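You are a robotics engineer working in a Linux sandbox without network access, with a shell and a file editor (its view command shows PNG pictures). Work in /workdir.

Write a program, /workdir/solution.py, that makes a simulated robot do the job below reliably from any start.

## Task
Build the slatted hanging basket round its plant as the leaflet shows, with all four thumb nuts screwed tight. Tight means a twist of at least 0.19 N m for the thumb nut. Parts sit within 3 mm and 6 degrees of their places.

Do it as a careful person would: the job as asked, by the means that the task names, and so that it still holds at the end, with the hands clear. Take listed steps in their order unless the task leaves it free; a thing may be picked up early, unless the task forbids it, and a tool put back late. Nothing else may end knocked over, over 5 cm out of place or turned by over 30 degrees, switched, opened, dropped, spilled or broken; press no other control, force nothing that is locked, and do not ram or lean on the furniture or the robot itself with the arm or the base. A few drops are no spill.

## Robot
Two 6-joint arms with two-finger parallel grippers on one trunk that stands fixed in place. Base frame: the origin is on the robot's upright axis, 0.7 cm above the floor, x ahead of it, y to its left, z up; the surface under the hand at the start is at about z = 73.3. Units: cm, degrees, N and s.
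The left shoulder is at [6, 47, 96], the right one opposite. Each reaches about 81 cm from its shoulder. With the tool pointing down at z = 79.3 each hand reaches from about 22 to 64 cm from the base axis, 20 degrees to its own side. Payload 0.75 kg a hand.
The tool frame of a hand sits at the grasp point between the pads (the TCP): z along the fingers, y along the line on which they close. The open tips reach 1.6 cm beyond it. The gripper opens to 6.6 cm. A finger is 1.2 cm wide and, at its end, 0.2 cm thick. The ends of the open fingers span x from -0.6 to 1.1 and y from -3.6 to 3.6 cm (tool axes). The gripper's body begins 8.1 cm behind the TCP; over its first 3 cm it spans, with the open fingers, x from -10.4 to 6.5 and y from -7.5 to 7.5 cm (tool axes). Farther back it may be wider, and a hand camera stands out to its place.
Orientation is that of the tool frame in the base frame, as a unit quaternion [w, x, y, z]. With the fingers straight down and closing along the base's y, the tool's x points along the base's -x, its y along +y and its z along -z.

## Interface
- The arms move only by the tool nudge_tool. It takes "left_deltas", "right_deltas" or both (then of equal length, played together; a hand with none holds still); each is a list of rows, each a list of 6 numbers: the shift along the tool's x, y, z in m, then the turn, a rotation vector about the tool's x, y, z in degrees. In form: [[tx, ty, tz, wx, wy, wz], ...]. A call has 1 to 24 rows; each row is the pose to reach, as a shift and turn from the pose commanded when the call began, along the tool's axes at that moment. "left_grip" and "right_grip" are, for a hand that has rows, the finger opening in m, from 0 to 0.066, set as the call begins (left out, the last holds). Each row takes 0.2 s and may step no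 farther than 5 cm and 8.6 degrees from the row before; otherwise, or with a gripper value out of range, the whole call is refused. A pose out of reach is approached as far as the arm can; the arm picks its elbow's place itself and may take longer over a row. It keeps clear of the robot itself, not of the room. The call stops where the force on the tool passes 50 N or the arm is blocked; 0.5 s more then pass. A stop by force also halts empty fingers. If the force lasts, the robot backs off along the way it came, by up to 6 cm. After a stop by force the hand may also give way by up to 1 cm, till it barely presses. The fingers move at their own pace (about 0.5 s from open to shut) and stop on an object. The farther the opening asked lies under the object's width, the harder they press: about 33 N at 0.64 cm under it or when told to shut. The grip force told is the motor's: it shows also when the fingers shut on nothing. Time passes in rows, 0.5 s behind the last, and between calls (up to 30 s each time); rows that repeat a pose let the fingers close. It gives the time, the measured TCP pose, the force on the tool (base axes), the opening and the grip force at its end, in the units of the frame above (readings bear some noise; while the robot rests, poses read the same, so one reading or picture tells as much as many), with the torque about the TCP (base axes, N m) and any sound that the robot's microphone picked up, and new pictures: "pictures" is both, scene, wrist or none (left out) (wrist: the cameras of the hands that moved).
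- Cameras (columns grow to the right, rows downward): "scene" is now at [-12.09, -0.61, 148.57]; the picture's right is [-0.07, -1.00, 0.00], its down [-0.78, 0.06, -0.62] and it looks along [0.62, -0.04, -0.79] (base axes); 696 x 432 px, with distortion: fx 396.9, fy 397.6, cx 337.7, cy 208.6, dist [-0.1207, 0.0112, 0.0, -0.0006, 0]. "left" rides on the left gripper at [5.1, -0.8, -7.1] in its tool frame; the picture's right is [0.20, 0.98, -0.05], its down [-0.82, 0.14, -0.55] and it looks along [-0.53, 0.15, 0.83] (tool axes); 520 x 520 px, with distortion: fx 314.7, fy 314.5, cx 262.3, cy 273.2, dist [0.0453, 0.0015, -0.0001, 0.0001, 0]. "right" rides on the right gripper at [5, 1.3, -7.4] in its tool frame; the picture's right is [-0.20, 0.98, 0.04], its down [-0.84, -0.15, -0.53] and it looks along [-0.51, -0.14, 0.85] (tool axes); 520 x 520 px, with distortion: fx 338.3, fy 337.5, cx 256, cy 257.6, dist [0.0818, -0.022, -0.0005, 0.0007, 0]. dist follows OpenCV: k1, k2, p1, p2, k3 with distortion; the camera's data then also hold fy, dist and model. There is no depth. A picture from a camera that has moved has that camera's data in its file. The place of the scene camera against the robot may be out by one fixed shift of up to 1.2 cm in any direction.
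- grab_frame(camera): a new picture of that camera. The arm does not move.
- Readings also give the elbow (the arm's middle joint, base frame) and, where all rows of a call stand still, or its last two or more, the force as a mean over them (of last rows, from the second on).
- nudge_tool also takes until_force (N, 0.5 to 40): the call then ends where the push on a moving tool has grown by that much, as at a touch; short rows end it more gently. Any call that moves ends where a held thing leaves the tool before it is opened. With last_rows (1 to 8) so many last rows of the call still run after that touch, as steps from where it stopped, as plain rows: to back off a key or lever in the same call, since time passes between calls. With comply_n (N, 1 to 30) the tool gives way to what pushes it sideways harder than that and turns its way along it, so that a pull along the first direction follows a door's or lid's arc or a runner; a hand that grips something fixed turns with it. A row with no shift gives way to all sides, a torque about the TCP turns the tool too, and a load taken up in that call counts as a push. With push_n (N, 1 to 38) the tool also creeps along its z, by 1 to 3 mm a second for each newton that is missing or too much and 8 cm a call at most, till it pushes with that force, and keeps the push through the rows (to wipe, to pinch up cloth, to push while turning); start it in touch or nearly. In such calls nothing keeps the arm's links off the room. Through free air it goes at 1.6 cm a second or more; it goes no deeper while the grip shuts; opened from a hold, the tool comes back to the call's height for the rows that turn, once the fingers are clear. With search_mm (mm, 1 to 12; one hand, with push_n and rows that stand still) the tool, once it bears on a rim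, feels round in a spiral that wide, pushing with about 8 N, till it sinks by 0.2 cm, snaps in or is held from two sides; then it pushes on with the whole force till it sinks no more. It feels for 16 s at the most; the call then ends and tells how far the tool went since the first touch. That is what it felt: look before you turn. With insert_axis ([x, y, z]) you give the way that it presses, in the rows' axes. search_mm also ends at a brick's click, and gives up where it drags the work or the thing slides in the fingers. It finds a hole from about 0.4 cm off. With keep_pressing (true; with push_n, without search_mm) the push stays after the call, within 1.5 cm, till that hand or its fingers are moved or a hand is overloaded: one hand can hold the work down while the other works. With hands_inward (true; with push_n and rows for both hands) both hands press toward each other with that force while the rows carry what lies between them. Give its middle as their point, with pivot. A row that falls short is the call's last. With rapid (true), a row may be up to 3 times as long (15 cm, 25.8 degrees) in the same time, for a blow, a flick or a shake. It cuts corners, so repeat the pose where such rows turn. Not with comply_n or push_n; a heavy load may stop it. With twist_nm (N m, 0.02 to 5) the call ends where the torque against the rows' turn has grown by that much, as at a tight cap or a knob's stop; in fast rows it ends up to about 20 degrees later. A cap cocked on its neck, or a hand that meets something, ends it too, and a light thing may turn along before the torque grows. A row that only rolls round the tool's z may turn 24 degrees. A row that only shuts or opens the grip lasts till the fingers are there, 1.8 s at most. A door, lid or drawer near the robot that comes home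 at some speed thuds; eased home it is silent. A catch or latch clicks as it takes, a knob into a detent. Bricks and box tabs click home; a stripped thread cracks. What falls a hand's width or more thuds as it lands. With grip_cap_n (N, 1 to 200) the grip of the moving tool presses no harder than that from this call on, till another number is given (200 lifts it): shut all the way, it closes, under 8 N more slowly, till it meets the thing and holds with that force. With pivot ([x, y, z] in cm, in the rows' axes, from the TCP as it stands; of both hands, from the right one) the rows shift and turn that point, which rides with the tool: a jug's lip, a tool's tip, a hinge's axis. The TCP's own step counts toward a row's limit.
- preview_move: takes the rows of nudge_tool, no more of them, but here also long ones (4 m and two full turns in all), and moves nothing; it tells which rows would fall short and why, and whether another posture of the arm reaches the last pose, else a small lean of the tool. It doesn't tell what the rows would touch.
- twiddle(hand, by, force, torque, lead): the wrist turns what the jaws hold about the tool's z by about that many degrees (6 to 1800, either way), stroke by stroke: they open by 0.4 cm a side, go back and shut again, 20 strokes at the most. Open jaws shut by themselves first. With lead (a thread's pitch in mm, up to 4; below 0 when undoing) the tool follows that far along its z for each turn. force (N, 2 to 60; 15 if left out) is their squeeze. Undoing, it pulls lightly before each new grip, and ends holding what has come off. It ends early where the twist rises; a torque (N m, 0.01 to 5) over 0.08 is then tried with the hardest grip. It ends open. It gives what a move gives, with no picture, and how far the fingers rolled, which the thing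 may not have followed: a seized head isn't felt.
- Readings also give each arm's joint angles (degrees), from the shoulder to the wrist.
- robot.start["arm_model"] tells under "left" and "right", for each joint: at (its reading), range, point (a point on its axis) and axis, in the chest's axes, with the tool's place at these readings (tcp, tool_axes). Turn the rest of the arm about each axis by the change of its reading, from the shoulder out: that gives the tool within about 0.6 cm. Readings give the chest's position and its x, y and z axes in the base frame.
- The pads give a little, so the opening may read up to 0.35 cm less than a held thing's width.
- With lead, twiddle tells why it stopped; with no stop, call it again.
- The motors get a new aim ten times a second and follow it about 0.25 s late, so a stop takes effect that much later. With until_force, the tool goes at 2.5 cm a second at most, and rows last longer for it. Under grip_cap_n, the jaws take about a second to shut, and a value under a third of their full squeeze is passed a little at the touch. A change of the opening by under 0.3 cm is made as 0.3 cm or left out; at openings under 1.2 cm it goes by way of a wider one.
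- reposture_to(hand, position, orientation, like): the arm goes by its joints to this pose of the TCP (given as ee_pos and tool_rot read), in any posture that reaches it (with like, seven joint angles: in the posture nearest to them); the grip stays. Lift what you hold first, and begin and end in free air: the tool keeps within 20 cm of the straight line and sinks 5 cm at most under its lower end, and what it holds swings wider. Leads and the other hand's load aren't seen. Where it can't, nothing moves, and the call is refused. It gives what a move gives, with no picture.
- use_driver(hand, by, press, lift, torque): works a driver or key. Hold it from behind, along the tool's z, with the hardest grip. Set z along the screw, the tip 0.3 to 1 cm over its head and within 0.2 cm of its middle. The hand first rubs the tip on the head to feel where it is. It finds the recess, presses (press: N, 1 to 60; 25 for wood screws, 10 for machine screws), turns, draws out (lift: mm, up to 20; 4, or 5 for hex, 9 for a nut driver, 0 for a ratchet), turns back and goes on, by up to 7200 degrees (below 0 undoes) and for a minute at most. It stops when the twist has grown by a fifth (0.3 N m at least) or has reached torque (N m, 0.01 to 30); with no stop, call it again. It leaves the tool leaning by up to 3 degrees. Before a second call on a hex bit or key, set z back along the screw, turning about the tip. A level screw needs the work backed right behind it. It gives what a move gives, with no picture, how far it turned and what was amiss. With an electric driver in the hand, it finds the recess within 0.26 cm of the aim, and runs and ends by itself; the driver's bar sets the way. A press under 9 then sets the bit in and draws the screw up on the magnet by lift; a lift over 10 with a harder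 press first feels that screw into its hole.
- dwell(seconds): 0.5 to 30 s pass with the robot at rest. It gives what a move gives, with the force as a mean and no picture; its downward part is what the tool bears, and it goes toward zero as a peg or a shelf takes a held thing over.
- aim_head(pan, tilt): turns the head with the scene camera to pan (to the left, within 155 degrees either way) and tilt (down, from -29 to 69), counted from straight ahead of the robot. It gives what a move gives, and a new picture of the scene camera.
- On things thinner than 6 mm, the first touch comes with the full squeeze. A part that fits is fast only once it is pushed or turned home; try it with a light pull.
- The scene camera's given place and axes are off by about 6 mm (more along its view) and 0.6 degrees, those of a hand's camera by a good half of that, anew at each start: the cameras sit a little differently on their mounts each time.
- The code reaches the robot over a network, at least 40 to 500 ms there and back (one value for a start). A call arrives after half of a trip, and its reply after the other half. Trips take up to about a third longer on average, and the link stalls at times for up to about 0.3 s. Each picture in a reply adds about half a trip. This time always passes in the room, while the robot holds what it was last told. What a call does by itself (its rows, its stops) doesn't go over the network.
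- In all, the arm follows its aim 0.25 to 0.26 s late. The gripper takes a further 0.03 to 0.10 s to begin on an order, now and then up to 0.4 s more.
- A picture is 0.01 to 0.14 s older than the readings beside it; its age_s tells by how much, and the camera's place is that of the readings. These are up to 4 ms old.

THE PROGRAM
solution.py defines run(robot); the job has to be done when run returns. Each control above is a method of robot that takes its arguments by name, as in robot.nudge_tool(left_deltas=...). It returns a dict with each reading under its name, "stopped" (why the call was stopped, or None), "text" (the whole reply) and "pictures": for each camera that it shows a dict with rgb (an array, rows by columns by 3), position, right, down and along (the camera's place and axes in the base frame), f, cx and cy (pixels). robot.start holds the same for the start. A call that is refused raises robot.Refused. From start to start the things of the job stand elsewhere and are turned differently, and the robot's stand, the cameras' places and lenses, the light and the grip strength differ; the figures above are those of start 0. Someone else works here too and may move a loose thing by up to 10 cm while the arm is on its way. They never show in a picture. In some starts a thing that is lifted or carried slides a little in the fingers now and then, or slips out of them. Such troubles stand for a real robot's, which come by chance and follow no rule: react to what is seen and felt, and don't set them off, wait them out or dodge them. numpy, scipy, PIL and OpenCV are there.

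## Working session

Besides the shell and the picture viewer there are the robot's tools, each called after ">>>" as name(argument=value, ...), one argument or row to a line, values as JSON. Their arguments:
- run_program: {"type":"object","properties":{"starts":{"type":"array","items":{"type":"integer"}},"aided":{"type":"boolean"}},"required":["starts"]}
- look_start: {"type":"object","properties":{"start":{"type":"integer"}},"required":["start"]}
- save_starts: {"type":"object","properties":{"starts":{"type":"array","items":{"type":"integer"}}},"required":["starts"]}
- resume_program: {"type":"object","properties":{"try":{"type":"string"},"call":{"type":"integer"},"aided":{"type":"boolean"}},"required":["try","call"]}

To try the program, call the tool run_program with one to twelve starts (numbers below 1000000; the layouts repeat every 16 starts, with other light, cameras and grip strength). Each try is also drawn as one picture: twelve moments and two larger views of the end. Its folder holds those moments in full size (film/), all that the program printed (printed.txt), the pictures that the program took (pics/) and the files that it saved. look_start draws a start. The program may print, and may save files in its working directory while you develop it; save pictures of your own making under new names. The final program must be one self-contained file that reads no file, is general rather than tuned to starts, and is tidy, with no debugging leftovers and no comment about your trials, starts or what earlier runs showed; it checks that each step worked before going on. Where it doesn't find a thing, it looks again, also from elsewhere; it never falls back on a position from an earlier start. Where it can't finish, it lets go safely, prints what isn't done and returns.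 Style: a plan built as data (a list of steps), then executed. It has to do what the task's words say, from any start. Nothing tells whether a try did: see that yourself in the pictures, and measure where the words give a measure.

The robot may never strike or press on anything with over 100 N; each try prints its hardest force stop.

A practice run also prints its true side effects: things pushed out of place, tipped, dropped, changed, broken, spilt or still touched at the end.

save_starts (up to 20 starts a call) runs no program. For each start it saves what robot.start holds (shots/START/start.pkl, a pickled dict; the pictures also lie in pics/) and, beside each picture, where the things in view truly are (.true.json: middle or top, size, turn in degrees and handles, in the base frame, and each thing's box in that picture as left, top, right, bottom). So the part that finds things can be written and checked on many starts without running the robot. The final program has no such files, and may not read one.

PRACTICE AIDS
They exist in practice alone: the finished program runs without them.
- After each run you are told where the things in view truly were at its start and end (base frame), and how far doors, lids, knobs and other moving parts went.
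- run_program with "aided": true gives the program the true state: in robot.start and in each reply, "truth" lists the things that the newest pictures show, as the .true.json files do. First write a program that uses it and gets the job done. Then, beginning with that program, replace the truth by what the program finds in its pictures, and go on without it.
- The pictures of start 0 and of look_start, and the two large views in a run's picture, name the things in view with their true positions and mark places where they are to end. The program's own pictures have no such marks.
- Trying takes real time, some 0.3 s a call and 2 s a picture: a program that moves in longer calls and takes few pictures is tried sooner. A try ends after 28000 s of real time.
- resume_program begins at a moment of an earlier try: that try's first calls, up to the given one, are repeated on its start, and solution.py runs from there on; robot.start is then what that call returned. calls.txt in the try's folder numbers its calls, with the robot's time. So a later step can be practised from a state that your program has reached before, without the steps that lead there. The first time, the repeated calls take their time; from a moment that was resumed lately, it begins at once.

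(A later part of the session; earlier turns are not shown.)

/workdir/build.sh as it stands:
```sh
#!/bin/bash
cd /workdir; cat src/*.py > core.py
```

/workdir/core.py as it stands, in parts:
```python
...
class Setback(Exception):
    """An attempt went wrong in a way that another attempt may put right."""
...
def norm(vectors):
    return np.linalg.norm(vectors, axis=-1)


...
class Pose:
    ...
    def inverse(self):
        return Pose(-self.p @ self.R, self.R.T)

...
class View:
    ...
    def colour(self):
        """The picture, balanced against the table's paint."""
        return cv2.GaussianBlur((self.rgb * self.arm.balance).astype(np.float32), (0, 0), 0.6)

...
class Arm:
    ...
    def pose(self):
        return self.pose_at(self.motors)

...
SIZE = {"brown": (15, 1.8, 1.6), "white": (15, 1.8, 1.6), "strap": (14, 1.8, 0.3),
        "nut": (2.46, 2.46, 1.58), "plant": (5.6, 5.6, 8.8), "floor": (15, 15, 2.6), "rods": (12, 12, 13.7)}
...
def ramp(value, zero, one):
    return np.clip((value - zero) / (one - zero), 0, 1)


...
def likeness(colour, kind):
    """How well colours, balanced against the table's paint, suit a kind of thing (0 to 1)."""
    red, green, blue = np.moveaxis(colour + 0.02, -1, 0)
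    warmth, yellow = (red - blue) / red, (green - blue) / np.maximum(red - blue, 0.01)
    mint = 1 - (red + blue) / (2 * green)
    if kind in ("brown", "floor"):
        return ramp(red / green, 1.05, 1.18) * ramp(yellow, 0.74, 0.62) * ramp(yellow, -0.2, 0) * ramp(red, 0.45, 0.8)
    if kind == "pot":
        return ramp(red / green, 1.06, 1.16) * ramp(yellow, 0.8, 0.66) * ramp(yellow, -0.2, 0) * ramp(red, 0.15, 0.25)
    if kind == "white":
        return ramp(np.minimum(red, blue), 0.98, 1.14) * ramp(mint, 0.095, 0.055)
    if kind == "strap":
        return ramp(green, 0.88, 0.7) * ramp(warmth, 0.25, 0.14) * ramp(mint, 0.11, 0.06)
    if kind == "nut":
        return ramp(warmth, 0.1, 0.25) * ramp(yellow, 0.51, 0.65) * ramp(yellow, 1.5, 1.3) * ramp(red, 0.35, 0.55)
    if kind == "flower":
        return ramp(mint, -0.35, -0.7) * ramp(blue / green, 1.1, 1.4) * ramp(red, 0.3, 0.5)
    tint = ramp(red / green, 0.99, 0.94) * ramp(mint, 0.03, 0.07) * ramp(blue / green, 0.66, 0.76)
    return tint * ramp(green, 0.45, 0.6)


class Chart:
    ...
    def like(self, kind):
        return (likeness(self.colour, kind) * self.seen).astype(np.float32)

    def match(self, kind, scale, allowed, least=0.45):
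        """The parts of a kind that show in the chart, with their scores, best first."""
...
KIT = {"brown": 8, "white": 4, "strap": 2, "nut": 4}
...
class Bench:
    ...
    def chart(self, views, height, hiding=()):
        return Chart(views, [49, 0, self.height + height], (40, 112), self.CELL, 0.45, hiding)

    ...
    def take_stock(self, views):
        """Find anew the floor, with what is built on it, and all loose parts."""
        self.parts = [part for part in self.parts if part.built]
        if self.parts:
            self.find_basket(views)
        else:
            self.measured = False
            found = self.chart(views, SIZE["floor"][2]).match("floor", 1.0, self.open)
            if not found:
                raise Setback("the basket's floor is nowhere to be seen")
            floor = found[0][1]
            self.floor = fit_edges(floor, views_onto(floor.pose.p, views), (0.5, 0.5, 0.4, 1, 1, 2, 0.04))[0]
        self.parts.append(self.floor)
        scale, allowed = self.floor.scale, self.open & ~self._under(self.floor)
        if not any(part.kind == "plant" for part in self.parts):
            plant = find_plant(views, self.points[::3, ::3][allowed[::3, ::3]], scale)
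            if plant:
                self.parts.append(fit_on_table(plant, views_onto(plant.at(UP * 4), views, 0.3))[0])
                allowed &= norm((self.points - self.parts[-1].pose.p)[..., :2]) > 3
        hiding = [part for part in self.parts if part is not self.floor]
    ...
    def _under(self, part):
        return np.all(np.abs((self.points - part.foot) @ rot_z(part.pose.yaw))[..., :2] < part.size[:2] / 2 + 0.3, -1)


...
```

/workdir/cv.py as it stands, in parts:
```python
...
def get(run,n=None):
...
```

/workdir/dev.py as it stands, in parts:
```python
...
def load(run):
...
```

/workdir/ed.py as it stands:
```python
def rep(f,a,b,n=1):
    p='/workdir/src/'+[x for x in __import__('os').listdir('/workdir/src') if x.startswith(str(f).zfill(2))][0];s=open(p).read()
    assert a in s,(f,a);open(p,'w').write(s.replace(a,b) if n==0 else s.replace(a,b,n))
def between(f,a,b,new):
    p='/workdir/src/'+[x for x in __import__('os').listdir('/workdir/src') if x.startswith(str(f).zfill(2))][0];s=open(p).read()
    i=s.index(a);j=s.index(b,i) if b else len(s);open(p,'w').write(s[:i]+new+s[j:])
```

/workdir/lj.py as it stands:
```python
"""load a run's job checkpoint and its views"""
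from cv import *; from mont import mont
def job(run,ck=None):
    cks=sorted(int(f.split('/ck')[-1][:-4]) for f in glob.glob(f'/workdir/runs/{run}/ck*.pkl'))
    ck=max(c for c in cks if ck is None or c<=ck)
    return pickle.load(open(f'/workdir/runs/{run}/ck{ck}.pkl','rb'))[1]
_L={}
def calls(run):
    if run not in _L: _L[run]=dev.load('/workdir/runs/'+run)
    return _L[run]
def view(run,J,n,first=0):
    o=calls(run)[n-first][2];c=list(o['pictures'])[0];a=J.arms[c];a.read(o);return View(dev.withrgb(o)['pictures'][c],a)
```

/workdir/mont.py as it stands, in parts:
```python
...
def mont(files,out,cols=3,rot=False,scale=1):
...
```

View /workdir/runs/036_start131/d/0047_bench.jpg

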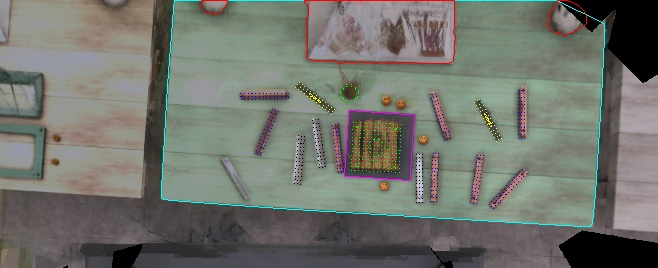

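```bash
cd /workdir && cat cv.py; grep -n "class Replay" -A25 dev.py; cat > t41.py <<'EOF'
from lj import *
import sys
def survey_views(run):
    cks=sorted(int(f.split('/ck')[-1][:-4]) for f in glob.glob(f'/workdir/runs/{run}/ck*.pkl'))
    J=job(run,cks[0]);C=calls(run)
    V=[view(run,J,n) for n in range(1,cks[0]+1) if C[n][2].get('pictures')]
    return J,V
if __name__=='__main__':
  for run in sys.argv[1:]:
    J,V=survey_views(run);B=J.bench
    ch=B.chart(V,1.3,[p for p in B.parts if p.kind=='plant'])
    pickle.dump((B,ch),open(f'cache/ch_{run}.pkl','wb'))
    print(run,len(V),''.join(p.kind[0] for p in B.parts))
EOF
time python t41.py 036_start131
```

```text
"""cached calibrated views of recorded runs"""
from core import *; import dev, devlog, pickle, os, sys, glob
RUNS={0:'007_start0',1:'007_start1',2:'008_start18',3:'008_start19',4:'008_start20',5:'007_start5',6:'008_start22',7:'008_start23',8:'008_start8',9:'008_start9',10:'008_start26',11:'008_start11',12:'008_start28',13:'008_start13',14:'008_start30'}
def get(run,n=None):
    run=RUNS.get(run,run)
    rp=dev.Replay('/workdir/runs/'+run);arms={s:Arm(rp,s) for s in('left','right')};views=[];scene=[]
    for i,(nm,k,o) in enumerate(rp.L):
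        for c in o['pictures']:
            if c!='scene':
                if i: arms[c].read(o);views.append(View(dev.withrgb(o)['pictures'][c],arms[c]));views[-1].call=i
            else: scene.append(View(dev.withrgb(o)['pictures'][c]));scene[-1].call=i
    n=n or (24 if run.startswith('007') else 28)
    f=f'/workdir/cache/{run}.pkl'
    if not os.path.exists(f):
        z=calibrate(arms,views[:n]);pickle.dump((z,{s:(a.offsets,a.mount.p,a.mount.R) for s,a in arms.items()}),open(f,'wb'))
    z,c=pickle.load(open(f,'rb'))
    for s,a in arms.items(): a.offsets,a.mount,a.calibrated=c[s][0],Pose(*c[s][1:]),True
    for v in views: v.attach(arms[v.side])
    for s,a in arms.items(): a.balance=balance_of([v for v in views[:n] if v.side==s],z)
    return arms,z,views[:n],views[n:],scene,rp.start.get('truth')
if __name__=='__main__':
    for k in list(RUNS)[int(sys.argv[1])::2]:
        a,z,v,e,sc,T=get(k);print(k,round(z,2),min(x['foot_top_z'][0] for x in T[2:]),len(e),len(sc),T[2]['size'],T[0]['size'])
31:class Replay:
32-    class Refused(Exception): pass
33-    def __init__(s,run,stop=None):
34-        s.L=load(run);s.start=withrgb(s.L[0][2]);s.n=0;s.stop=stop or len(s.L)-1;s.last=s.start
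35-    def __getstate__(s): return {}
36-    def __setstate__(s,d): pass
37-    def __getattr__(s,name):
38-        if name.startswith('_') or name=='L': raise AttributeError(name)
39-        def call(**k):
40-            s.n+=1
41-            if s.n>s.stop: raise End('end')
42-            n,k0,o=s.L[s.n]
43-            if n!=name or set(k)!=set(k0): raise End(f'diverged at {s.n}: {n} {list(k0)} vs {name} {list(k)}')
44-            s.last=withrgb(o);return s.last
45-        return call
036_start131 38 fpbbbbbbbbwwwssnnnn
real	0m1.908s
user	0m1.787s
sys	0m0.154s
```

```bash
cd /workdir && for r in runs/036_* runs/034_* runs/030_*; do b=$(basename $r); [ $b != 036_start150 ] && echo $b; done | xargs -P2 -n18 python t41.py 2>&1 | tail -40 | cut -c1-60 | paste - - ; cat > t42.py <<'EOF'
from lj import *
np.set_printoptions(precision=2,suppress=True,linewidth=200)
for f in sorted(glob.glob('cache/ch_*.pkl')):
    B,ch=pickle.load(open(f,'rb'))
    out=[]
    for p in B.parts:
        if p.kind=='white':
            loc=np.abs(p.pose.inverse(ch.points))
            body=(loc[...,0]<6.5)&(loc[...,1]<.6)&ch.seen;side=(loc[...,0]<7)&(np.abs(loc[...,1]-2.3)<.7)&ch.seen
            out.append((ch.like('white')[body].mean(),np.median(ch.colour[body],0),np.median(ch.colour[side],0),p.pose.p[:2]))
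    o=min(out,key=lambda o:o[0]);print(f[9:-4],len(out),round(float(o[0]),2),*o[1:])
EOF
python t42.py
```

```text
034_start124 30 fpbbbbbbbbwwwwssnnnn	034_start125 30 fpbbbbbbbbwwwwssnnnn
034_start127 30 fpbbbbbbbbwwwwssnnnn	034_start131 30 fpbbbbbbbbwwwwssnnnn
034_start85 30 fpbbbbbbbbwwwwssnnnn	030_start101 30 fpbbbbbbbbwwwwssnnnn
030_start102 30 fpbbbbbbbbwwwwssnnnn	030_start110 30 fpbbbbbbbbwwwwssnnnn
030_start80 30 fpbbbbbbbbwwwwssnnnn	030_start82 30 fpbbbbbbbbwwwwssnnnn
030_start83 30 fpbbbbbbbbwwwwssnnnn	030_start85 30 fpbbbbbbbbwwwwssnnnn
030_start86 30 fpbbbbbbbbwwwwssnnnn	030_start87 30 fpbbbbbbbbwwwwssnnnn
030_start91 30 fpbbbbbbbbwwwwssnnnn	030_start94 30 fpbbbbbbbbwwwwssnnnn
030_start99 30 fpbbbbbbbbwwwwssnnnn	036_start112 38 fpbbbbbbbbwwwwssnnnn
036_start120 38 fpbbbbbbbbwwwwssnnnn	036_start121 38 fpbbbbbbbbwwwwssnnnn
036_start122 38 fpbbbbbbbbwwwwssnnnn	036_start131 38 fpbbbbbbbbwwwssnnnn
036_start144 38 fpbbbbbbbbwwwwssnnnn	036_start146 38 fpbbbbbbbbwwwwssnnnn
036_start151 38 fpbbbbbbbbwwwwssnnnn	036_start155 38 fpbbbbbbbbwwwwssnnnn
036_start158 38 fpbbbbbbbbwwwwssnnnn	036_start85 38 fpbbbbbbbbwwwwssnnnn
034_start112 30 fpbbbbbbbwwwwssnnnn	034_start113 30 fpbbbbbbbbwwwwssnnnn
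034_start116 30 fpbbbbbbbbwwwwssnnnn	034_start117 30 fpbbbbbbbbwwwwssnnnn
034_start120 30 fpbbbbbbbbwwwwssnnnn	034_start121 30 fpbbbbbbbbwwwwssnnnn
034_start122 30 fpbbbbbbbbwwwwssnnnn	
030_start101 4 0.93 [1.22 1.27 1.33] [0.8  0.87 0.77] [ 29.16 -70.65]
030_start102 4 0.94 [1.29 1.27 1.27] [0.74 0.83 0.74] [29.29  1.77]
030_start110 4 0.93 [1.42 1.51 1.49] [0.8  0.93 0.82] [ 36.77 -53.85]
030_start80 4 0.96 [1.86 1.89 1.83] [0.83 0.95 0.84] [42.84 58.61]
030_start82 4 0.93 [1.34 1.36 1.41] [0.77 0.87 0.76] [66.08 19.04]
030_start83 4 0.93 [1.27 1.27 1.41] [0.68 0.76 0.67] [ 46.19 -10.52]
030_start85 4 0.93 [1.5  1.53 1.58] [0.68 0.75 0.65] [33.23  1.03]
030_start86 4 0.93 [1.27 1.27 1.33] [0.77 0.86 0.76] [ 25.24 -57.37]
030_start87 4 0.95 [1.69 1.8  1.83] [0.75 0.83 0.73] [50.78 32.27]
030_start91 4 0.95 [1.2  1.18 1.19] [0.76 0.86 0.76] [42.43 10.02]
030_start94 4 0.91 [1.27 1.29 1.31] [0.78 0.89 0.79] [ 52.99 -53.36]
030_start99 4 0.95 [1.6  1.63 1.6 ] [0.81 0.93 0.82] [35.61 14.66]
034_start112 4 0.94 [1.53 1.49 1.49] [0.76 0.86 0.76] [ 35.77 -11.31]
034_start113 4 0.95 [1.26 1.26 1.35] [0.66 0.75 0.66] [31.58 14.24]
034_start116 4 0.93 [1.17 1.27 1.27] [0.64 0.71 0.62] [ 34.43 -48.92]
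034_start117 4 0.94 [1.73 1.75 1.69] [0.67 0.73 0.62] [33.28  1.15]
034_start120 4 0.94 [1.46 1.51 1.56] [0.87 0.98 0.88] [ 58.54 -43.07]
034_start121 4 0.88 [1.12 1.18 1.24] [0.69 0.78 0.68] [34.74  1.01]
034_start122 4 0.92 [1.37 1.36 1.44] [0.72 0.78 0.68] [37.74 26.2 ]
034_start124 4 0.94 [1.59 1.6  1.6 ] [0.73 0.8  0.71] [40.23 13.88]
034_start125 4 0.93 [1.31 1.37 1.43] [0.68 0.75 0.65] [ 44.53 -33.68]
034_start127 4 0.92 [1.85 1.85 1.87] [0.74 0.84 0.74] [38.25 -5.02]
034_start131 4 0.33 [1.02 1.03 1.17] [0.84 0.95 0.84] [35.65 14.62]
034_start85 4 0.93 [1.62 1.65 1.7 ] [0.85 0.94 0.83] [ 37.99 -60.5 ]
036_start112 4 0.94 [1.53 1.49 1.48] [0.74 0.85 0.74] [ 35.78 -11.29]
036_start120 4 0.95 [1.47 1.52 1.58] [0.86 0.98 0.88] [ 58.51 -43.02]
036_start121 4 0.85 [1.12 1.18 1.22] [0.63 0.69 0.61] [34.71  1.03]
036_start122 4 0.92 [1.35 1.35 1.4 ] [0.6  0.65 0.56] [45.12  9.73]
036_start131 3 0.93 [1.27 1.27 1.4 ] [0.72 0.77 0.7 ] [ 46.17 -10.45]
036_start144 4 0.93 [1.25 1.27 1.36] [0.73 0.82 0.74] [ 35.86 -11.3 ]
036_start146 4 0.81 [1.1  1.14 1.25] [0.72 0.8  0.71] [36.28 20.63]
036_start151 4 0.95 [1.56 1.52 1.48] [0.75 0.86 0.75] [ 36.93 -17.64]
036_start155 4 0.97 [1.74 1.73 1.75] [0.78 0.88 0.79] [39.57 25.95]
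036_start158 4 0.93 [1.36 1.45 1.45] [0.85 0.97 0.85] [ 36.77 -53.84]
036_start85 4 0.93 [1.62 1.67 1.75] [0.84 0.93 0.83] [ 38.09 -60.5 ]
```

```bash
cd /workdir && cat > t43.py <<'EOF'
from lj import *
import core,sys
np.set_printoptions(precision=2,suppress=True,linewidth=200)
def variants(ch):
    r,g,b=np.moveaxis(ch.colour+0.02,-1,0);mint=1-(r+b)/(2*g);m=ramp(mint,.095,.055);pale=(r+b)/2
    local=cv2.medianBlur((pale*120).clip(0,255).astype(np.uint8),31)/120+1e-3
    return [ramp(np.minimum(r,b),.98,1.14)*m, ramp(pale,.85,1.05)*m, ramp(pale,.75,.95)*m, ramp(pale/np.clip(local,.6,.9),1.08,1.25)*m]
for f in sorted(glob.glob('cache/ch_*.pkl'))[int(sys.argv[1])::2]:
    B,ch=pickle.load(open(f,'rb'))
    allowed=B.open.copy()
    for p in B.parts:
        if p.kind in('floor','brown','plant'): allowed&=~B._under(p)
    out=[]
    for v in variants(ch):
        ch.like=lambda k,v=v:(v*ch.seen).astype(np.float32)
        s=[m[0] for m in ch.match('white',B.floor.scale,allowed,.1)]+[0]*5
        out.append(np.array(s[3:5]))
    print(f[9:-4],*out)
EOF
(python t43.py 0 > tmp/a.txt & python t43.py 1 > tmp/b.txt; wait); sort tmp/a.txt tmp/b.txt
```

```text
030_start101 [0.89 0.3 ] [0.93 0.29] [0.94 0.35] [0.91 0.41]
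030_start102 [0.9 0.3] [0.94 0.28] [0.95 0.35] [0.92 0.35]
030_start110 [0.92 0.3 ] [0.93 0.47] [0.92 0.51] [0.93 0.37]
030_start80 [0.91 0.37] [0.92 0.4 ] [0.93 0.41] [0.93 0.37]
030_start82 [0.89 0.26] [0.92 0.33] [0.94 0.38] [0.9 0.4]
030_start83 [0.89 0.31] [0.92 0.34] [0.93 0.35] [0.92 0.37]
030_start85 [0.91 0.35] [0.92 0.37] [0.93 0.39] [0.91 0.35]
030_start86 [0.85 0.26] [0.9  0.33] [0.93 0.4 ] [0.87 0.37]
030_start87 [0.91 0.47] [0.94 0.46] [0.95 0.48] [0.94 0.47]
030_start91 [0.82 0.32] [0.89 0.35] [0.91 0.4 ] [0.86 0.41]
030_start94 [0.87 0.29] [0.9 0.3] [0.92 0.34] [0.88 0.35]
030_start99 [0.93 0.39] [0.96 0.43] [0.93 0.46] [0.95 0.4 ]
034_start112 [0.88 0.32] [0.91 0.3 ] [0.93 0.38] [0.91 0.39]
034_start113 [0.87 0.32] [0.9  0.35] [0.91 0.38] [0.91 0.33]
034_start116 [0.86 0.24] [0.9  0.31] [0.93 0.34] [0.92 0.34]
034_start117 [0.93 0.3 ] [0.95 0.3 ] [0.93 0.34] [0.94 0.39]
034_start120 [0.91 0.4 ] [0.93 0.41] [0.92 0.43] [0.92 0.39]
034_start121 [0.75 0.29] [0.89 0.32] [0.93 0.33] [0.88 0.32]
034_start122 [0.87 0.27] [0.9  0.31] [0.92 0.33] [0.92 0.33]
034_start124 [0.9  0.43] [0.91 0.43] [0.9  0.44] [0.92 0.43]
034_start125 [0.91 0.35] [0.94 0.42] [0.9  0.48] [0.92 0.37]
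034_start127 [0.9  0.41] [0.93 0.45] [0.88 0.47] [0.92 0.42]
034_start131 [0.31 0.29] [0.93 0.54] [0.88 0.59] [0.86 0.36]
034_start85 [0.91 0.32] [0.93 0.36] [0.92 0.39] [0.91 0.35]
036_start112 [0.89 0.31] [0.93 0.32] [0.95 0.34] [0.94 0.31]
036_start120 [0.92 0.36] [0.93 0.39] [0.9  0.41] [0.92 0.36]
036_start121 [0.72 0.3 ] [0.85 0.32] [0.92 0.33] [0.88 0.34]
036_start122 [0.86 0.26] [0.91 0.31] [0.93 0.33] [0.93 0.32]
036_start131 [0.29 0.26] [0.92 0.44] [0.85 0.58] [0.76 0.36]
036_start144 [0.85 0.31] [0.9  0.33] [0.91 0.34] [0.9  0.31]
036_start146 [0.69 0.29] [0.89 0.28] [0.9  0.37] [0.88 0.33]
036_start151 [0.9  0.31] [0.91 0.32] [0.93 0.35] [0.91 0.32]
036_start155 [0.9  0.33] [0.91 0.35] [0.9 0.4] [0.91 0.41]
036_start158 [0.9  0.29] [0.92 0.44] [0.94 0.49] [0.91 0.3 ]
036_start85 [0.92 0.33] [0.95 0.36] [0.91 0.38] [0.93 0.35]
```

```bash
cd /workdir && python - <<'EOF'
from ed import *
rep(50,"ramp(np.minimum(red, blue), 0.98, 1.14)","ramp((red + blue) / 2, 0.82, 1.02)")
EOF
./build.sh; cat > t44.py <<'EOF'
from t41 import *
np.set_printoptions(precision=2,suppress=True,linewidth=200)
for f in sorted(glob.glob('cache/ch_*.pkl'))[int(sys.argv[1])::2]:
    run=f[9:-4];J,V=survey_views(run);B=J.bench
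    hid=[p for p in B.parts if p.kind=='plant']
    raised,flat=B.chart(V,1.3,hid),B.chart(V,.3,hid);flat.seen&=B.from_mat>0
    fl=[m[0] for m in B.chart(V,SIZE['floor'][2]).match('floor',1.0,B.open,.1)]+[0,0]
    allowed=B.open&~B._under(B.floor)&(norm((B.points-hid[0].pose.p)[...,:2])>3)
    out=[np.array(fl[:2])]
    for kind,n in KIT.items():
        s=[m[0] for m in (flat if kind=='strap' else raised).match(kind,B.floor.scale,allowed,.1)]+[0]*9
        out.append(np.array(s[n-1:n+1]))
        for p in B.parts:
            if p.kind==kind: allowed&=~B._under(p)
    print(run,*out)
EOF
(python t44.py 0 > tmp/a.txt & python t44.py 1 > tmp/b.txt; wait); echo floor brown white strap nut; sort tmp/a.txt tmp/b.txt
```

```text
floor brown white strap nut
030_start101 [0.85 0.38] [0.87 0.38] [0.94 0.29] [0.91 0.36] [1.  0.3]
030_start102 [0.69 0.3 ] [0.85 0.35] [0.95 0.27] [0.88 0.35] [0.93 0.32]
030_start110 [0.86 0.31] [0.9  0.29] [0.93 0.48] [0.92 0.29] [0.98 0.32]
030_start80 [0.66 0.23] [0.89 0.34] [0.92 0.4 ] [0.86 0.3 ] [0.98 0.49]
030_start82 [0.65 0.39] [0.91 0.66] [0.92 0.33] [0.94 0.71] [0.8  0.32]
030_start83 [0.76 0.27] [0.9  0.36] [0.93 0.35] [0.86 0.41] [0.99 0.26]
030_start85 [0.88 0.38] [0.92 0.37] [0.92 0.38] [0.92 0.34] [1.   0.32]
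030_start86 [0.72 0.33] [0.92 0.36] [0.91 0.36] [0.88 0.31] [0.98 0.43]
030_start87 [0.72 0.27] [0.89 0.34] [0.94 0.47] [0.94 0.46] [0.96 0.28]
030_start91 [0.58 0.31] [0.91 0.39] [0.9  0.37] [0.95 0.31] [0.87 0.3 ]
030_start94 [0.83 0.32] [0.92 0.31] [0.91 0.3 ] [0.92 0.58] [0.89 0.37]
030_start99 [0.77 0.3 ] [0.92 0.35] [0.95 0.44] [0.91 0.29] [0.98 0.19]
034_start112 [0.68 0.24] [0.49 0.33] [0.91 0.31] [0.92 0.31] [0.76 0.46]
034_start113 [0.6  0.31] [0.9  0.34] [0.91 0.36] [0.87 0.45] [0.99 0.19]
034_start116 [0.74 0.37] [0.92 0.29] [0.91 0.31] [0.96 0.4 ] [0.98 0.64]
034_start117 [0.85 0.36] [0.92 0.38] [0.95 0.31] [0.9  0.25] [0.97 0.27]
034_start120 [0.71 0.27] [0.92 0.34] [0.93 0.42] [0.93 0.34] [0.99 0.15]
034_start121 [0.81 0.32] [0.92 0.38] [0.91 0.32] [0.91 0.41] [0.9  0.34]
034_start122 [0.81 0.35] [0.92 0.32] [0.91 0.31] [0.92 0.28] [0.69 0.24]
034_start124 [0.84 0.28] [0.89 0.29] [0.92 0.44] [0.94 0.43] [1.   0.29]
034_start125 [0.79 0.33] [0.91 0.39] [0.94 0.45] [0.95 0.31] [0.94 0.28]
034_start127 [0.73 0.3 ] [0.84 0.33] [0.92 0.46] [0.92 0.34] [0.99 0.11]
034_start131 [0.77 0.31] [0.82 0.36] [0.92 0.58] [0.95 0.39] [0.96 0.22]
034_start85 [0.86 0.39] [0.91 0.36] [0.94 0.37] [0.93 0.31] [1.   0.25]
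036_start112 [0.68 0.24] [0.9  0.33] [0.94 0.32] [0.94 0.29] [0.77 0.5 ]
036_start120 [0.71 0.25] [0.92 0.34] [0.92 0.39] [0.93 0.33] [0.99 0.26]
036_start121 [0.79 0.31] [0.93 0.38] [0.87 0.32] [0.92 0.43] [0.92 0.29]
036_start122 [0.78 0.37] [0.91 0.31] [0.92 0.31] [0.93 0.32] [0.75 0.26]
036_start131 [0.78 0.29] [0.78 0.37] [0.9  0.51] [0.93 0.44] [0.94 0.23]
036_start144 [0.64 0.24] [0.87 0.32] [0.91 0.33] [0.87 0.41] [0.98 0.72]
036_start146 [0.71 0.32] [0.94 0.54] [0.9  0.29] [0.93 0.44] [0.99 0.23]
036_start151 [0.77 0.27] [0.91 0.33] [0.92 0.33] [0.96 0.25] [0.96 0.45]
036_start155 [0.53 0.3 ] [0.89 0.41] [0.91 0.37] [0.96 0.38] [0.69 0.29]
036_start158 [0.87 0.31] [0.92 0.32] [0.93 0.46] [0.88 0.27] [0.99 0.33]
036_start85 [0.83 0.37] [0.9  0.36] [0.94 0.37] [0.94 0.37] [0.93 0.32]
```

```bash
cd /workdir && cat > t45.py <<'EOF'
from t41 import *
ims=[]
def crop(ch,kind,p,R=35):
    i,j=np.round((p[:2]-ch.points[0,0,:2])/ch.cell).astype(int)
    c=np.pad((ch.colour[...,::-1]*150).clip(0,255).astype(np.uint8),((R,R),(R,R),(0,0)))[i:i+2*R,j:j+2*R]
    l=np.pad((ch.like(kind)*255).astype(np.uint8),R)[i:i+2*R,j:j+2*R]
    return cv2.resize(np.hstack([c,np.dstack([l]*3)]),(400,200),interpolation=cv2.INTER_NEAREST)
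for run,kind,ks in (('036_start155','floor',[0]),('030_start91','floor',[0]),('034_start113','floor',[0]),('036_start155','nut',[3]),('036_start122','nut',[3]),('036_start112','nut',[3]),('036_start144','nut',[4]),('034_start116','nut',[4]),('030_start82','strap',[2])):
    J,V=survey_views(run);B=J.bench;hid=[p for p in B.parts if p.kind=='plant']
    allowed=B.open.copy()
    if kind=='floor': ch=B.chart(V,SIZE['floor'][2])
    else:
        ch=B.chart(V,1.3 if kind=='nut' else .3,hid);allowed&=(norm((B.points-hid[0].pose.p)[...,:2])>3)
        if kind=='strap': ch.seen&=B.from_mat>0
        for p in B.parts:
            if p.kind not in (kind,'plant','nut'): allowed&=~B._under(p)
    m=ch.match(kind,B.floor.scale,allowed,.1)
    for k in ks: ims.append(crop(ch,kind,m[k][1].pose.p,35 if kind!='nut' else 14));print(run,kind,round(m[k][0],2),m[k][1].pose.p,round(B.floor.scale,3))
mont(ims,'tmp/m.jpg',3)
EOF
python t45.py
```

```text
036_start155 floor 0.83 [42.6  -6.1  74.78] 1.078
030_start91 floor 0.85 [42.9  -6.1  74.42] 1.078
034_start113 floor 0.87 [ 44.1  -17.2   73.46] 1.081
036_start155 nut 0.69 [51.6  20.   74.58] 1.078
036_start122 nut 0.75 [63.3   7.4  74.01] 0.992
036_start112 nut 0.77 [59.4 21.5 72.8] 0.931
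036_start144 nut 0.72 [ 82.2  -58.6   73.02] 0.932
034_start116 nut 0.64 [ 83.4  -94.    74.22] 1.049
030_start82 strap 0.71 [43.5   6.8  73.08] 1.048
```

View /workdir/tmp/m.jpg

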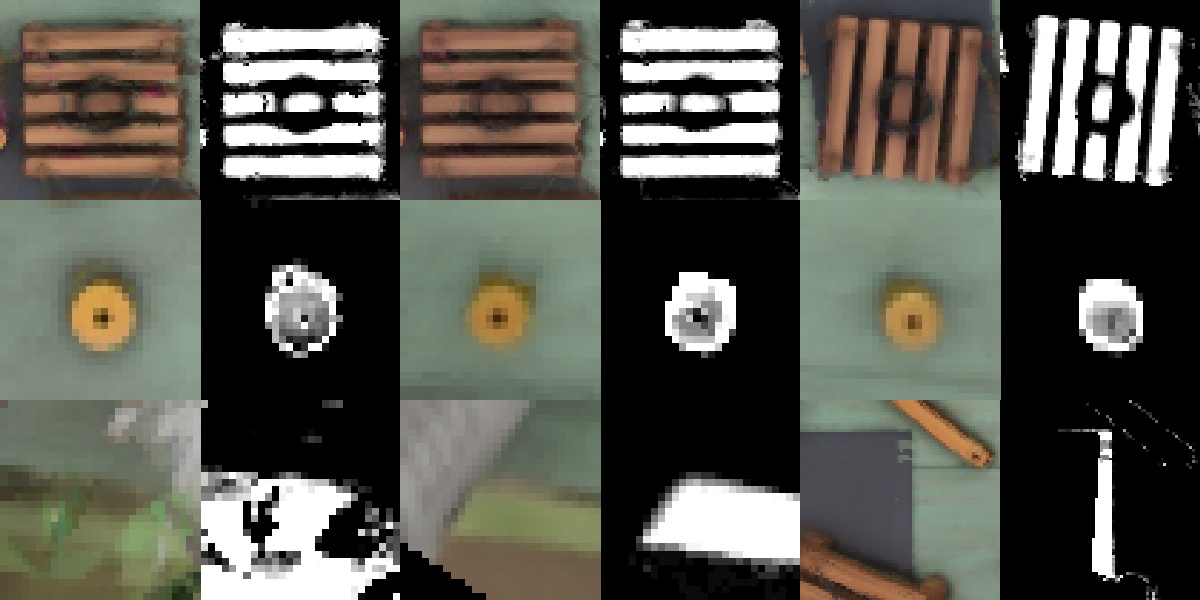

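```bash
cd /workdir && python - <<'EOF'
from ed import *
rep(50,"ramp(yellow, 0.51, 0.65) * ramp(yellow, 1.5, 1.3)","ramp(yellow, 0.46, 0.6) * ramp(yellow, 1.4, 1.2)")
rep(60,"""            found = self.chart(views, SIZE["floor"][2]).match("floor", 1.0, self.open)
            if not found:
                raise Setback("the basket's floor is nowhere to be seen")
            floor = found[0][1]
""","""            chart = self.chart(views, SIZE["floor"][2])
            found = [one for scale in (0.94, 1.0, 1.06) for one in chart.match("floor", scale, self.open)]
            if not found:
                raise Setback("the basket's floor is nowhere to be seen")
            floor = max(found, key=lambda one: one[0])[1]
""")
EOF
./build.sh; cat > t46.py <<'EOF'
from t41 import *
import time
np.set_printoptions(precision=2,suppress=True,linewidth=200);devlog.ON=False
for f in sorted(glob.glob('cache/ch_*.pkl'))[int(sys.argv[1])::2]:
    run=f[9:-4];J,V=survey_views(run);B=J.bench;old=list(B.parts);s0=B.floor.scale;t=time.time()
    B.take_stock(V);t=time.time()-t
    worst=max(min([norm(p.pose.p-q.pose.p) for q in old if q.kind==p.kind]) for p in B.parts)
    hid=[p for p in B.parts if p.kind=='plant'];allowed=B.open&(norm((B.points-hid[0].pose.p)[...,:2])>3)
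    for p in B.parts:
        if p.kind not in('nut','plant'): allowed&=~B._under(p)
    s=[m[0] for m in B.chart(V,1.3,hid).match('nut',s0,allowed,.1)]+[0]*5
    print(run,len(B.parts),round(B.floor.scale/s0,3),round(worst,2),np.array(s[3:5]),[p.tilt for p in B.parts if p.tilt],'%.0fs'%t)
EOF
(python t46.py 0 > tmp/a.txt & python t46.py 1 > tmp/b.txt; wait); sort tmp/a.txt tmp/b.txt | paste - -
```

```text
030_start101 20 1.0 0.0 [1.  0.3] [] 19s	030_start102 20 1.002 0.05 [0.93 0.3 ] [] 21s
030_start110 20 1.0 0.01 [0.99 0.32] [] 16s	030_start80 20 1.0 0.04 [0.99 0.51] [] 19s
030_start82 20 1.006 0.27 [0.91 0.31] [] 19s	030_start83 20 1.0 0.01 [0.99 0.33] [] 20s
030_start85 20 1.0 0.0 [1.  0.4] [] 17s	030_start86 20 1.0 0.0 [0.98 0.31] [] 17s
030_start87 20 1.0 0.02 [0.98 0.34] [] 23s	030_start91 20 1.0 0.01 [0.94 0.31] [] 17s
030_start94 20 1.0 0.01 [0.95 0.46] [] 17s	030_start99 20 0.999 0.02 [0.98 0.24] [] 18s
034_start112 19 0.999 0.02 [0.97 0.45] [] 16s	034_start113 20 1.0 0.01 [0.99 0.18] [] 19s
034_start116 20 1.0 0.01 [0.93 0.48] [] 16s	034_start117 20 1.0 0.01 [1.   0.27] [] 17s
034_start120 20 1.0 0.01 [0.99 0.2 ] [] 19s	034_start121 20 1.0 0.03 [0.98 0.31] [] 19s
034_start122 20 1.0 0.0 [0.9  0.25] [] 15s	034_start124 20 1.0 0.01 [1.   0.33] [] 19s
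034_start125 20 1.0 0.01 [0.95 0.16] [] 19s	034_start127 20 1.0 0.01 [0.99 0.13] [] 17s
034_start131 20 0.999 0.02 [0.99 0.22] [] 20s	034_start85 20 1.0 0.0 [1.   0.28] [] 18s
036_start112 20 1.0 0.01 [0.95 0.54] [] 17s	036_start120 20 1.0 0.01 [1.   0.28] [] 18s
036_start121 20 1.0 0.01 [0.99 0.23] [] 19s	036_start122 20 1.0 0.02 [0.91 0.32] [] 20s
036_start131 20 1.0 20.02 [0.99 0.23] [] 19s	036_start144 20 1.0 0.0 [0.98 0.74] [] 20s
036_start146 20 1.0 0.01 [0.99 0.24] [] 19s	036_start151 20 1.0 0.01 [1.   0.46] [] 19s
036_start155 20 1.0 0.01 [0.92 0.3 ] [] 21s	036_start158 20 1.0 0.01 [0.99 0.42] [] 19s
036_start85 20 1.0 0.0 [0.94 0.33] [] 11s	
```

```bash
cd /workdir && for r in 120 121; do echo == $r; grep -E "stroke|TIGHT" runs/036_start$r/log.txt | awk '{print}' | grep -E "0\.(1[3-9]|2|3)[0-9]? ?[^[]*\] \[.*\[|TIGHT" | tail -42 | cut -c1-120; done
```

```text
== 120
[720] stroke [ 0.03  0.03  0.02 -0.01  0.01 -0.01  0.06  0.04  0.1   0.21] [ 4.7  4.3 10.5] [-0.12 -0.11 -0.52]
[735] stroke [0.15] [ 3.3  4.7 14. ] [-0.35 -0.12 -0.83]
[746] stroke [0.23 0.27 0.35] [ 5.9  8.1 14.6] [-0.28 -0.13 -0.62]
[750] TIGHT 0.26 -0.05
[862] stroke [-0.03  0.02 -0.   -0.02  0.01  0.01  0.01  0.    0.02 -0.   -0.02 -0.04  0.06  0.08  0.1   0.25] [-0.5  3.
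[874] stroke [0.01 0.19 0.23 0.04] [0.1 3.3 8.3] [-0.11 -0.25 -0.74]
[892] stroke [0.08 0.3 ] [1.9 1.3 9.9] [-0.06 -0.05 -0.28]
[896] TIGHT 0.22 -0.08
[1042] stroke [ 0.03 -0.02  0.01 -0.01  0.06  0.06  0.05  0.04  0.06 -0.02 -0.02  0.04  0.09  0.23] [-0.5  2.5  6.1] [-0
[1053] stroke [0.12 0.19 0.22 0.24 0.29] [ 0.9 -0.9 10.6] [-0.24 -0.13 -0.61]
[1057] TIGHT 0.21 -0.1
[1185] stroke [-0.    0.02 -0.02  0.03  0.02  0.04  0.01 -0.01  0.03  0.06  0.04  0.02  0.05  0.18] [ 0.3 -0.4  9.2] [-0
[1193] stroke [-0.02  0.2 ] [ 3.8  0.  13.2] [-0.38  0.   -0.67]
[1201] stroke [-0.02  0.22] [ 5.5  1.  12.4] [-0.42  0.02 -0.71]
[1223] stroke [0.13] [ 4.4  2.1 11.6] [-0.12 -0.02 -0.24]
[1255] stroke [0.08 0.18] [-2.1 -1.6 12.7] [-0.3  -0.09 -0.28]
[1262] stroke [0.18] [ 3.5 -0.6 14.9] [-0.48 -0.06 -0.81]
[1271] stroke [0.14 0.25] [ 4.  -1.9 16.4] [-0.45 -0.05 -0.65]
[1279] stroke [-0.16] [4.9 1.  9.7] [-0.66 -0.07 -1.41]
[1290] TIGHT 0.32 -0.09
== 121
[801] stroke [0.02 0.02 0.01 0.06 0.03 0.03 0.05 0.05 0.05 0.03 0.03 0.03 0.03 0.02 0.09 0.12 0.29] [ 6.8  5.7 13.3] [-0
[810] stroke [0.13 0.19] [ 4.7  5.3 14.1] [-0.36 -0.09 -0.95]
[824] stroke [0.36] [ 5.   6.2 16.2] [-0.29 -0.14 -0.78]
[828] TIGHT 0.27 -0.09
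[963] stroke [ 0.03  0.05  0.05  0.04  0.04  0.04  0.06  0.06  0.06 -0.01 -0.03  0.04  0.04  0.01  0.11  0.19] [1.1 3.8 
[971] stroke [0.03 0.2 ] [-1.4  5.1 13.4] [-0.35  0.05 -0.7 ]
[980] stroke [-0.    0.17] [-0.9  7.4 14. ] [-0.31  0.01 -0.77]
[988] stroke [0.01 0.18] [ 0.1  6.  15. ] [-0.36 -0.06 -0.79]
[1010] stroke [0.02 0.19] [ 0.6  7.1 14.7] [-0.2  -0.04 -0.79]
[1039] stroke [0.24] [0.  3.4 9. ] [-0.19  0.05 -0.29]
[1068] stroke [0.28] [-1.1  2.8  9.9] [-0.25  0.08 -0.29]
[1078] TIGHT 0.2 -0.06
[1220] stroke [ 0.06  0.06  0.04 -0.01  0.02  0.04  0.09  0.04  0.05 -0.01  0.02  0.02 -0.01  0.07  0.09  0.16] [ 0.2 -0
[1229] stroke [0.23 0.3  0.33] [ 0.8 -1.5 13.3] [-0.03 -0.03 -0.47]
[1233] TIGHT 0.26 -0.14
[1393] stroke [0.06 0.02 0.02 0.06 0.07 0.03 0.   0.05 0.05 0.03 0.16] [ 3.7  1.2 12.8] [-0.   -0.07 -0.18]
[1407] stroke [0.14 0.1 ] [ 7.8  3.4 15.1] [-0.34  0.02 -0.87]
[1415] stroke [0.31 0.39] [ 8.3  1.6 18. ] [-0.14 -0.05 -0.34]
[1419] TIGHT 0.3 -0.12
```

```bash
cd /workdir && awk -F'[][]' '$2>=1185 && $2<=1292' runs/036_start120/log.txt | grep -E "stroke|TIGHT|basket" | cut -c1-110; echo; awk -F'[][]' '$2>=963 && $2<=1080' runs/036_start121/log.txt | grep -E "stroke|TIGHT|basket" | cut -c1-110; cat t30.py; cat src/40_parts.py | head -70
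```

```text
[1185] stroke [-0.    0.02 -0.02  0.03  0.02  0.04  0.01 -0.01  0.03  0.06  0.04  0.02  0.05  0.18] [ 0.3 -0.4
[1187] basket 0.66 [0.08 0.09 0.  ] [ 0.05 -0.15 -1.32]
[1193] stroke [-0.02  0.2 ] [ 3.8  0.  13.2] [-0.38  0.   -0.67]
[1195] basket 0.73 [ 0.27 -0.11 -0.06] [ 0.24 -0.5  -0.17]
[1201] stroke [-0.02  0.22] [ 5.5  1.  12.4] [-0.42  0.02 -0.71]
[1203] basket 0.73 [ 0.32 -0.1  -0.03] [ 0.41 -0.43 -0.7 ]
[1208] stroke [-0.01] [ 2.5 -0.5 13.2] [-0.55 -0.07 -0.87]
[1210] basket 0.72 [ 0.47 -0.05 -0.13] [ 0.36 -0.65 -0.44]
[1216] stroke [-0.06  0.1 ] [ 6.4  1.2 13.1] [-0.5  -0.   -0.82]
[1218] basket 0.69 [ 0.47 -0.1  -0.01] [ 0.4  -0.4  -0.94]
[1223] stroke [0.13] [ 4.4  2.1 11.6] [-0.12 -0.02 -0.24]
[1225] basket 0.74 [ 0.11 -0.04 -0.03] [ 0.41 -0.47 -0.3 ]
[1229] stroke [-0.01] [ 4.4  0.  14.7] [-0.35 -0.03 -0.82]
[1231] basket 0.77 [ 0.3   0.01 -0.1 ] [ 0.42 -0.6  -0.22]
[1238] stroke [0.] [ 3.9  1.3 14.4] [-0.44 -0.07 -0.76]
[1240] basket 0.7 [0.37 0.07 0.02] [ 0.43 -0.36 -0.55]
[1247] stroke [0.04] [ 5.8  0.7 13.3] [-0.4   0.04 -0.81]
[1249] basket 0.75 [ 0.34 -0.11 -0.1 ] [ 0.4  -0.63 -0.49]
[1255] stroke [0.08 0.18] [-2.1 -1.6 12.7] [-0.3  -0.09 -0.28]
[1257] basket 0.77 [ 0.78  0.81 -0.09] [ 0.27 -0.7  -8.48]
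[1262] stroke [0.18] [ 3.5 -0.6 14.9] [-0.48 -0.06 -0.81]
[1264] basket 0.77 [ 0.65  0.33 -0.06] [ 0.27 -0.5  -3.2 ]
[1271] stroke [0.14 0.25] [ 4.  -1.9 16.4] [-0.45 -0.05 -0.65]
[1273] basket 0.77 [ 0.37  0.31 -0.08] [ 0.25 -0.52 -4.27]
[1279] stroke [-0.16] [4.9 1.  9.7] [-0.66 -0.07 -1.41]
[1281] basket 0.74 [ 0.62  0.01 -0.  ] [ 0.26 -0.39 -0.16]
[1286] stroke [0.41] [ 5.7 -3.6 26. ] [-0.32 -0.15 -0.57]
[1288] basket 0.68 [-0.22  0.18  0.04] [ 0.02 -0.26 -3.96]
[1290] TIGHT 0.32 -0.09
[1292] basket 0.7 [-0.02  0.07  0.  ] [ 0.   -0.32 -0.21]

[963] stroke [ 0.03  0.05  0.05  0.04  0.04  0.04  0.06  0.06  0.06 -0.01 -0.03  0.04  0.04  0.01  0.11  0.19]
[965] basket 0.78 [ 0.28 -0.2   0.03] [ 0.02 -0.2   0.65]
[971] stroke [0.03 0.2 ] [-1.4  5.1 13.4] [-0.35  0.05 -0.7 ]
[973] basket 0.81 [ 0.31 -0.38 -0.06] [0.22 0.01 0.18]
[980] stroke [-0.    0.17] [-0.9  7.4 14. ] [-0.31  0.01 -0.77]
[982] basket 0.71 [ 0.35 -0.18 -0.06] [0.24 0.05 0.68]
[988] stroke [0.01 0.18] [ 0.1  6.  15. ] [-0.36 -0.06 -0.79]
[990] basket 0.69 [ 0.4  -0.02 -0.04] [ 0.06 -0.02  2.03]
[995] stroke [-0.] [-0.7  6.  15.6] [-0.3  -0.07 -0.81]
[997] basket 0.85 [ 0.37 -0.11 -0.06] [ 0.22 -0.04  1.27]
[1002] stroke [-0.05] [-0.5  7.1 16.6] [-0.24 -0.09 -0.71]
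[1004] basket 0.78 [ 0.3  -0.03 -0.07] [0.24 0.03 1.2 ]
[1010] stroke [0.02 0.19] [ 0.6  7.1 14.7] [-0.2  -0.04 -0.79]
[1012] basket 0.69 [ 0.19  0.05 -0.02] [-0.01  0.02  1.37]
[1017] stroke [-0.02] [-3.4  5.  15.5] [-0.13 -0.02 -0.78]
[1019] basket 0.77 [ 0.13 -0.   -0.05] [-0.18  0.03  0.63]
[1024] stroke [-0.1] [-2.2  4.8 15.4] [-0.18 -0.05 -0.78]
[1026] basket 0.77 [ 0.18  0.03 -0.04] [-0.17  0.02  0.46]
[1031] stroke [-0.01] [-0.9  6.8 13.6] [-0.19 -0.05 -0.81]
[1033] basket 0.76 [ 0.22  0.03 -0.03] [-0.22  0.    0.82]
[1039] stroke [0.24] [0.  3.4 9. ] [-0.19  0.05 -0.29]
[1041] basket 0.69 [ 0.17 -0.22 -0.05] [-0.22  0.02  0.07]
[1046] stroke [0.04] [-0.5  5.9 14.5] [-0.23 -0.06 -0.87]
[1048] basket 0.82 [ 0.26  0.03 -0.04] [-0.27 -0.    0.83]
[1054] stroke [-0.01] [-2.9  4.9 15.7] [-0.27 -0.09 -0.94]
[1056] basket 0.77 [ 0.32  0.19 -0.01] [-0.27 -0.06  1.32]
[1061] stroke [0.] [-2.3  6.6 15.1] [-0.27 -0.1  -0.89]
[1063] basket 0.72 [ 0.31  0.04 -0.  ] [-0.23 -0.    1.37]
[1068] stroke [0.28] [-1.1  2.8  9.9] [-0.25  0.08 -0.29]
[1070] basket 0.69 [ 0.14 -0.25 -0.06] [ 0.06 -0.01  0.13]
[1075] stroke [0.03] [-1.8  5.6 15.5] [-0.32 -0.14 -0.92]
[1078] TIGHT 0.2 -0.06
import sys
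from lj import *
run=sys.argv[1];a,b=int(sys.argv[2]),int(sys.argv[3])
C=calls(run)
for n in range(a,b+1):
    name,kw,o=C[n]
    side='right' if 'right_deltas' in kw or kw.get('hand')=='right' else 'left'
    d=kw.get(side+'_deltas',[[0]*6])
    print(n,name[:6],len(d),'last',np.round(np.array(d[-1])*[100,100,100,1,1,1],2),'grip',kw.get(side+'_grip'),'| t',round(o['clock'],1),'p',o[side+'_ee_pos'],'j7',o[side+'_joint angles'][-1],'gap',o[side+'_finger_gap'],'gf',o[side+'_gripper_force'],'F',o[side+'_force'],'T',o[side+'_ft_torque'],(o['stopped'] or '')[:50],[l for l in o['text'].split('\n') if 'sound' in l.lower()])
# ---------------------------------------------------------------- the kit

# Sizes at scale 1. A part's frame lies in the middle of its underside, with x along its length.
SIZE = {"brown": (15, 1.8, 1.6), "white": (15, 1.8, 1.6), "strap": (14, 1.8, 0.3),
        "nut": (2.46, 2.46, 1.58), "plant": (5.6, 5.6, 8.8), "floor": (15, 15, 2.6), "rods": (12, 12, 13.7)}
NAMES = {"brown": "a brown slat", "white": "a white slat", "strap": "a strap", "nut": "a nut",
         "plant": "the plant", "floor": "the basket's floor"}
SLATS = ("brown", "white")
# The tilts at which a fallen part may lie, each with the tilt at which it is set down to right it.
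TOPPLED = {"brown": {90: 40}, "white": {90: 40}, "strap": {99: 22}, "nut": {180: 98, 90: 10}}
ROD = 6.0                 # rods and holes stand this far from the middle
ROD_TOP = 13.7
RING_RADIUS, RING_TOP = 2.55, 3.6
LOOP_LEG, LOOP_TOP, WIRE = 1.8, 4.8, 0.5
HUB_RADIUS, HUB_TOP = 0.68, 0.48
PLANT_TOP, POT_FOOT = 17.0, 2.19
BOARDS = (-6, -3, 0, 3, 6)
CORNERS = np.array([[1, 1, 0], [-1, 1, 0], [-1, -1, 0], [1, -1, 0]]) * ROD

# The room that things take up, as rounded prisms: x, y, half length, half width, radius, foot, top.
RODS = [(x, y, 0, 0, 0.3, 2.6, ROD_TOP) for x, y, _ in CORNERS]
PRISMS = {"brown": [(0, 0, 7.4, 0.8, 0.1, 0, 1.6)], "white": [(0, 0, 7.4, 0.8, 0.1, 0, 1.6)],
          "strap": [(0, 0, 6.9, 0.8, 0.1, 0, 0.3), (0, 0, 1.8, 0, 0.25, 0, 3.6), (0, 0, 1.2, 0, 0.25, 0, LOOP_TOP)],
          "nut": [(0, 0, 0, 0, HUB_RADIUS, 0, HUB_TOP), (0, 0, 0, 0, 1.25, HUB_TOP, 1.58)],
          "plant": [(0, 0, 0, 0, 2.4, 0, 4), (0, 0, 0, 0, 2.8, 4, PLANT_TOP)],
          "floor": [(0, 0, 7.4, 7.4, 0.1, 0, 2.6), (0, 0, 0, 0, RING_RADIUS, 0, RING_TOP), *RODS],
          "rods": RODS,
          "basket": [(0, 0, 7.4, 7.4, 1, 0, ROD_TOP + 0.5), (0, 0, 0, 0, 3.8, 0, 3 + PLANT_TOP),
                     (0, 0, 1.8, ROD, 1.2, 0, 12.2 + LOOP_TOP)]}


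def block(length, width, low, high, x=0.0, y=0.0):
    return np.array([CORNERS / ROD * [length / 2, width / 2, 0] * full + [x, y, z]
                     for full, z in ((0, low), (1, low), (1, high), (0, high))])


def turned(profile, x=0.0, count=24):
    return np.array([circle(radius, z, count) + [x, 0, 0] for radius, z in profile])


def edges_of(rings, step):
    """Points on the edges of a surface given as rings of corners: place, direction and both faces' normals."""
    after = np.roll(rings, -1, 1)
    faces = unit(np.cross(after[1:] - rings[:-1], rings[1:] - after[:-1]))
    edges = np.vstack([np.stack([rings[1:-1], after[1:-1], faces[:-1], faces[1:]], 2).reshape(-1, 4, 3),
                       np.stack([rings[:-1], rings[1:], faces, np.roll(faces, 1, 1)], 2).reshape(-1, 4, 3)])
    points = []
    for start, end, one, other in edges[np.sum(edges[:, 2] * edges[:, 3], 1) < 0.999]:
        count = int(np.ceil(np.sqrt(norm(end - start) / step) * 1.5 - 0.6))
        points += [[start + (end - start) * (k + 0.5) / count, unit(end - start), one, other] for k in range(count)]
    return np.array(points)


@cache
def model_edges(kind):
    length, width, height = SIZE[kind]
    if kind == "floor":
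        points = np.vstack([edges_of(block(length, 1.8, height / 2, height, y=y)[1:], 0.25) for y in BOARDS])
        return points[norm(points[:, 0, :2]) > 3.6]
    if kind == "rods":
        rod = turned([*((0.3, z) for z in (2.6, 5.8, 9, 11, 12.2, 13, ROD_TOP - 0.07)), (0.23, ROD_TOP), (0, ROD_TOP)])
        return np.vstack([edges_of(rod + corner, 0.03) for corner in CORNERS])
    if kind == "nut":
        head = [(0, HUB_TOP), (length / 2, HUB_TOP), (length / 2, height), (0.31, height), (0.31, height - 0.03)]
        hub = [(0.31, 0.03), (0.31, 0), (HUB_RADIUS, 0), (HUB_RADIUS, HUB_TOP)]
        return np.vstack([edges_of(turned(head), 0.15), edges_of(turned(hub), 0.05)])
    if kind == "plant":
        rim = [(2.8, 6.71), (2.82, height), (2.62, height), (2.62, height - 0.01)]
        return edges_of(turned([(0, 0), (POT_FOOT, 0), (2.72, 6.7), *rim], count=36), 0.1)
    edges = [edges_of(block(length, width, 0, height), 0.04)]
```

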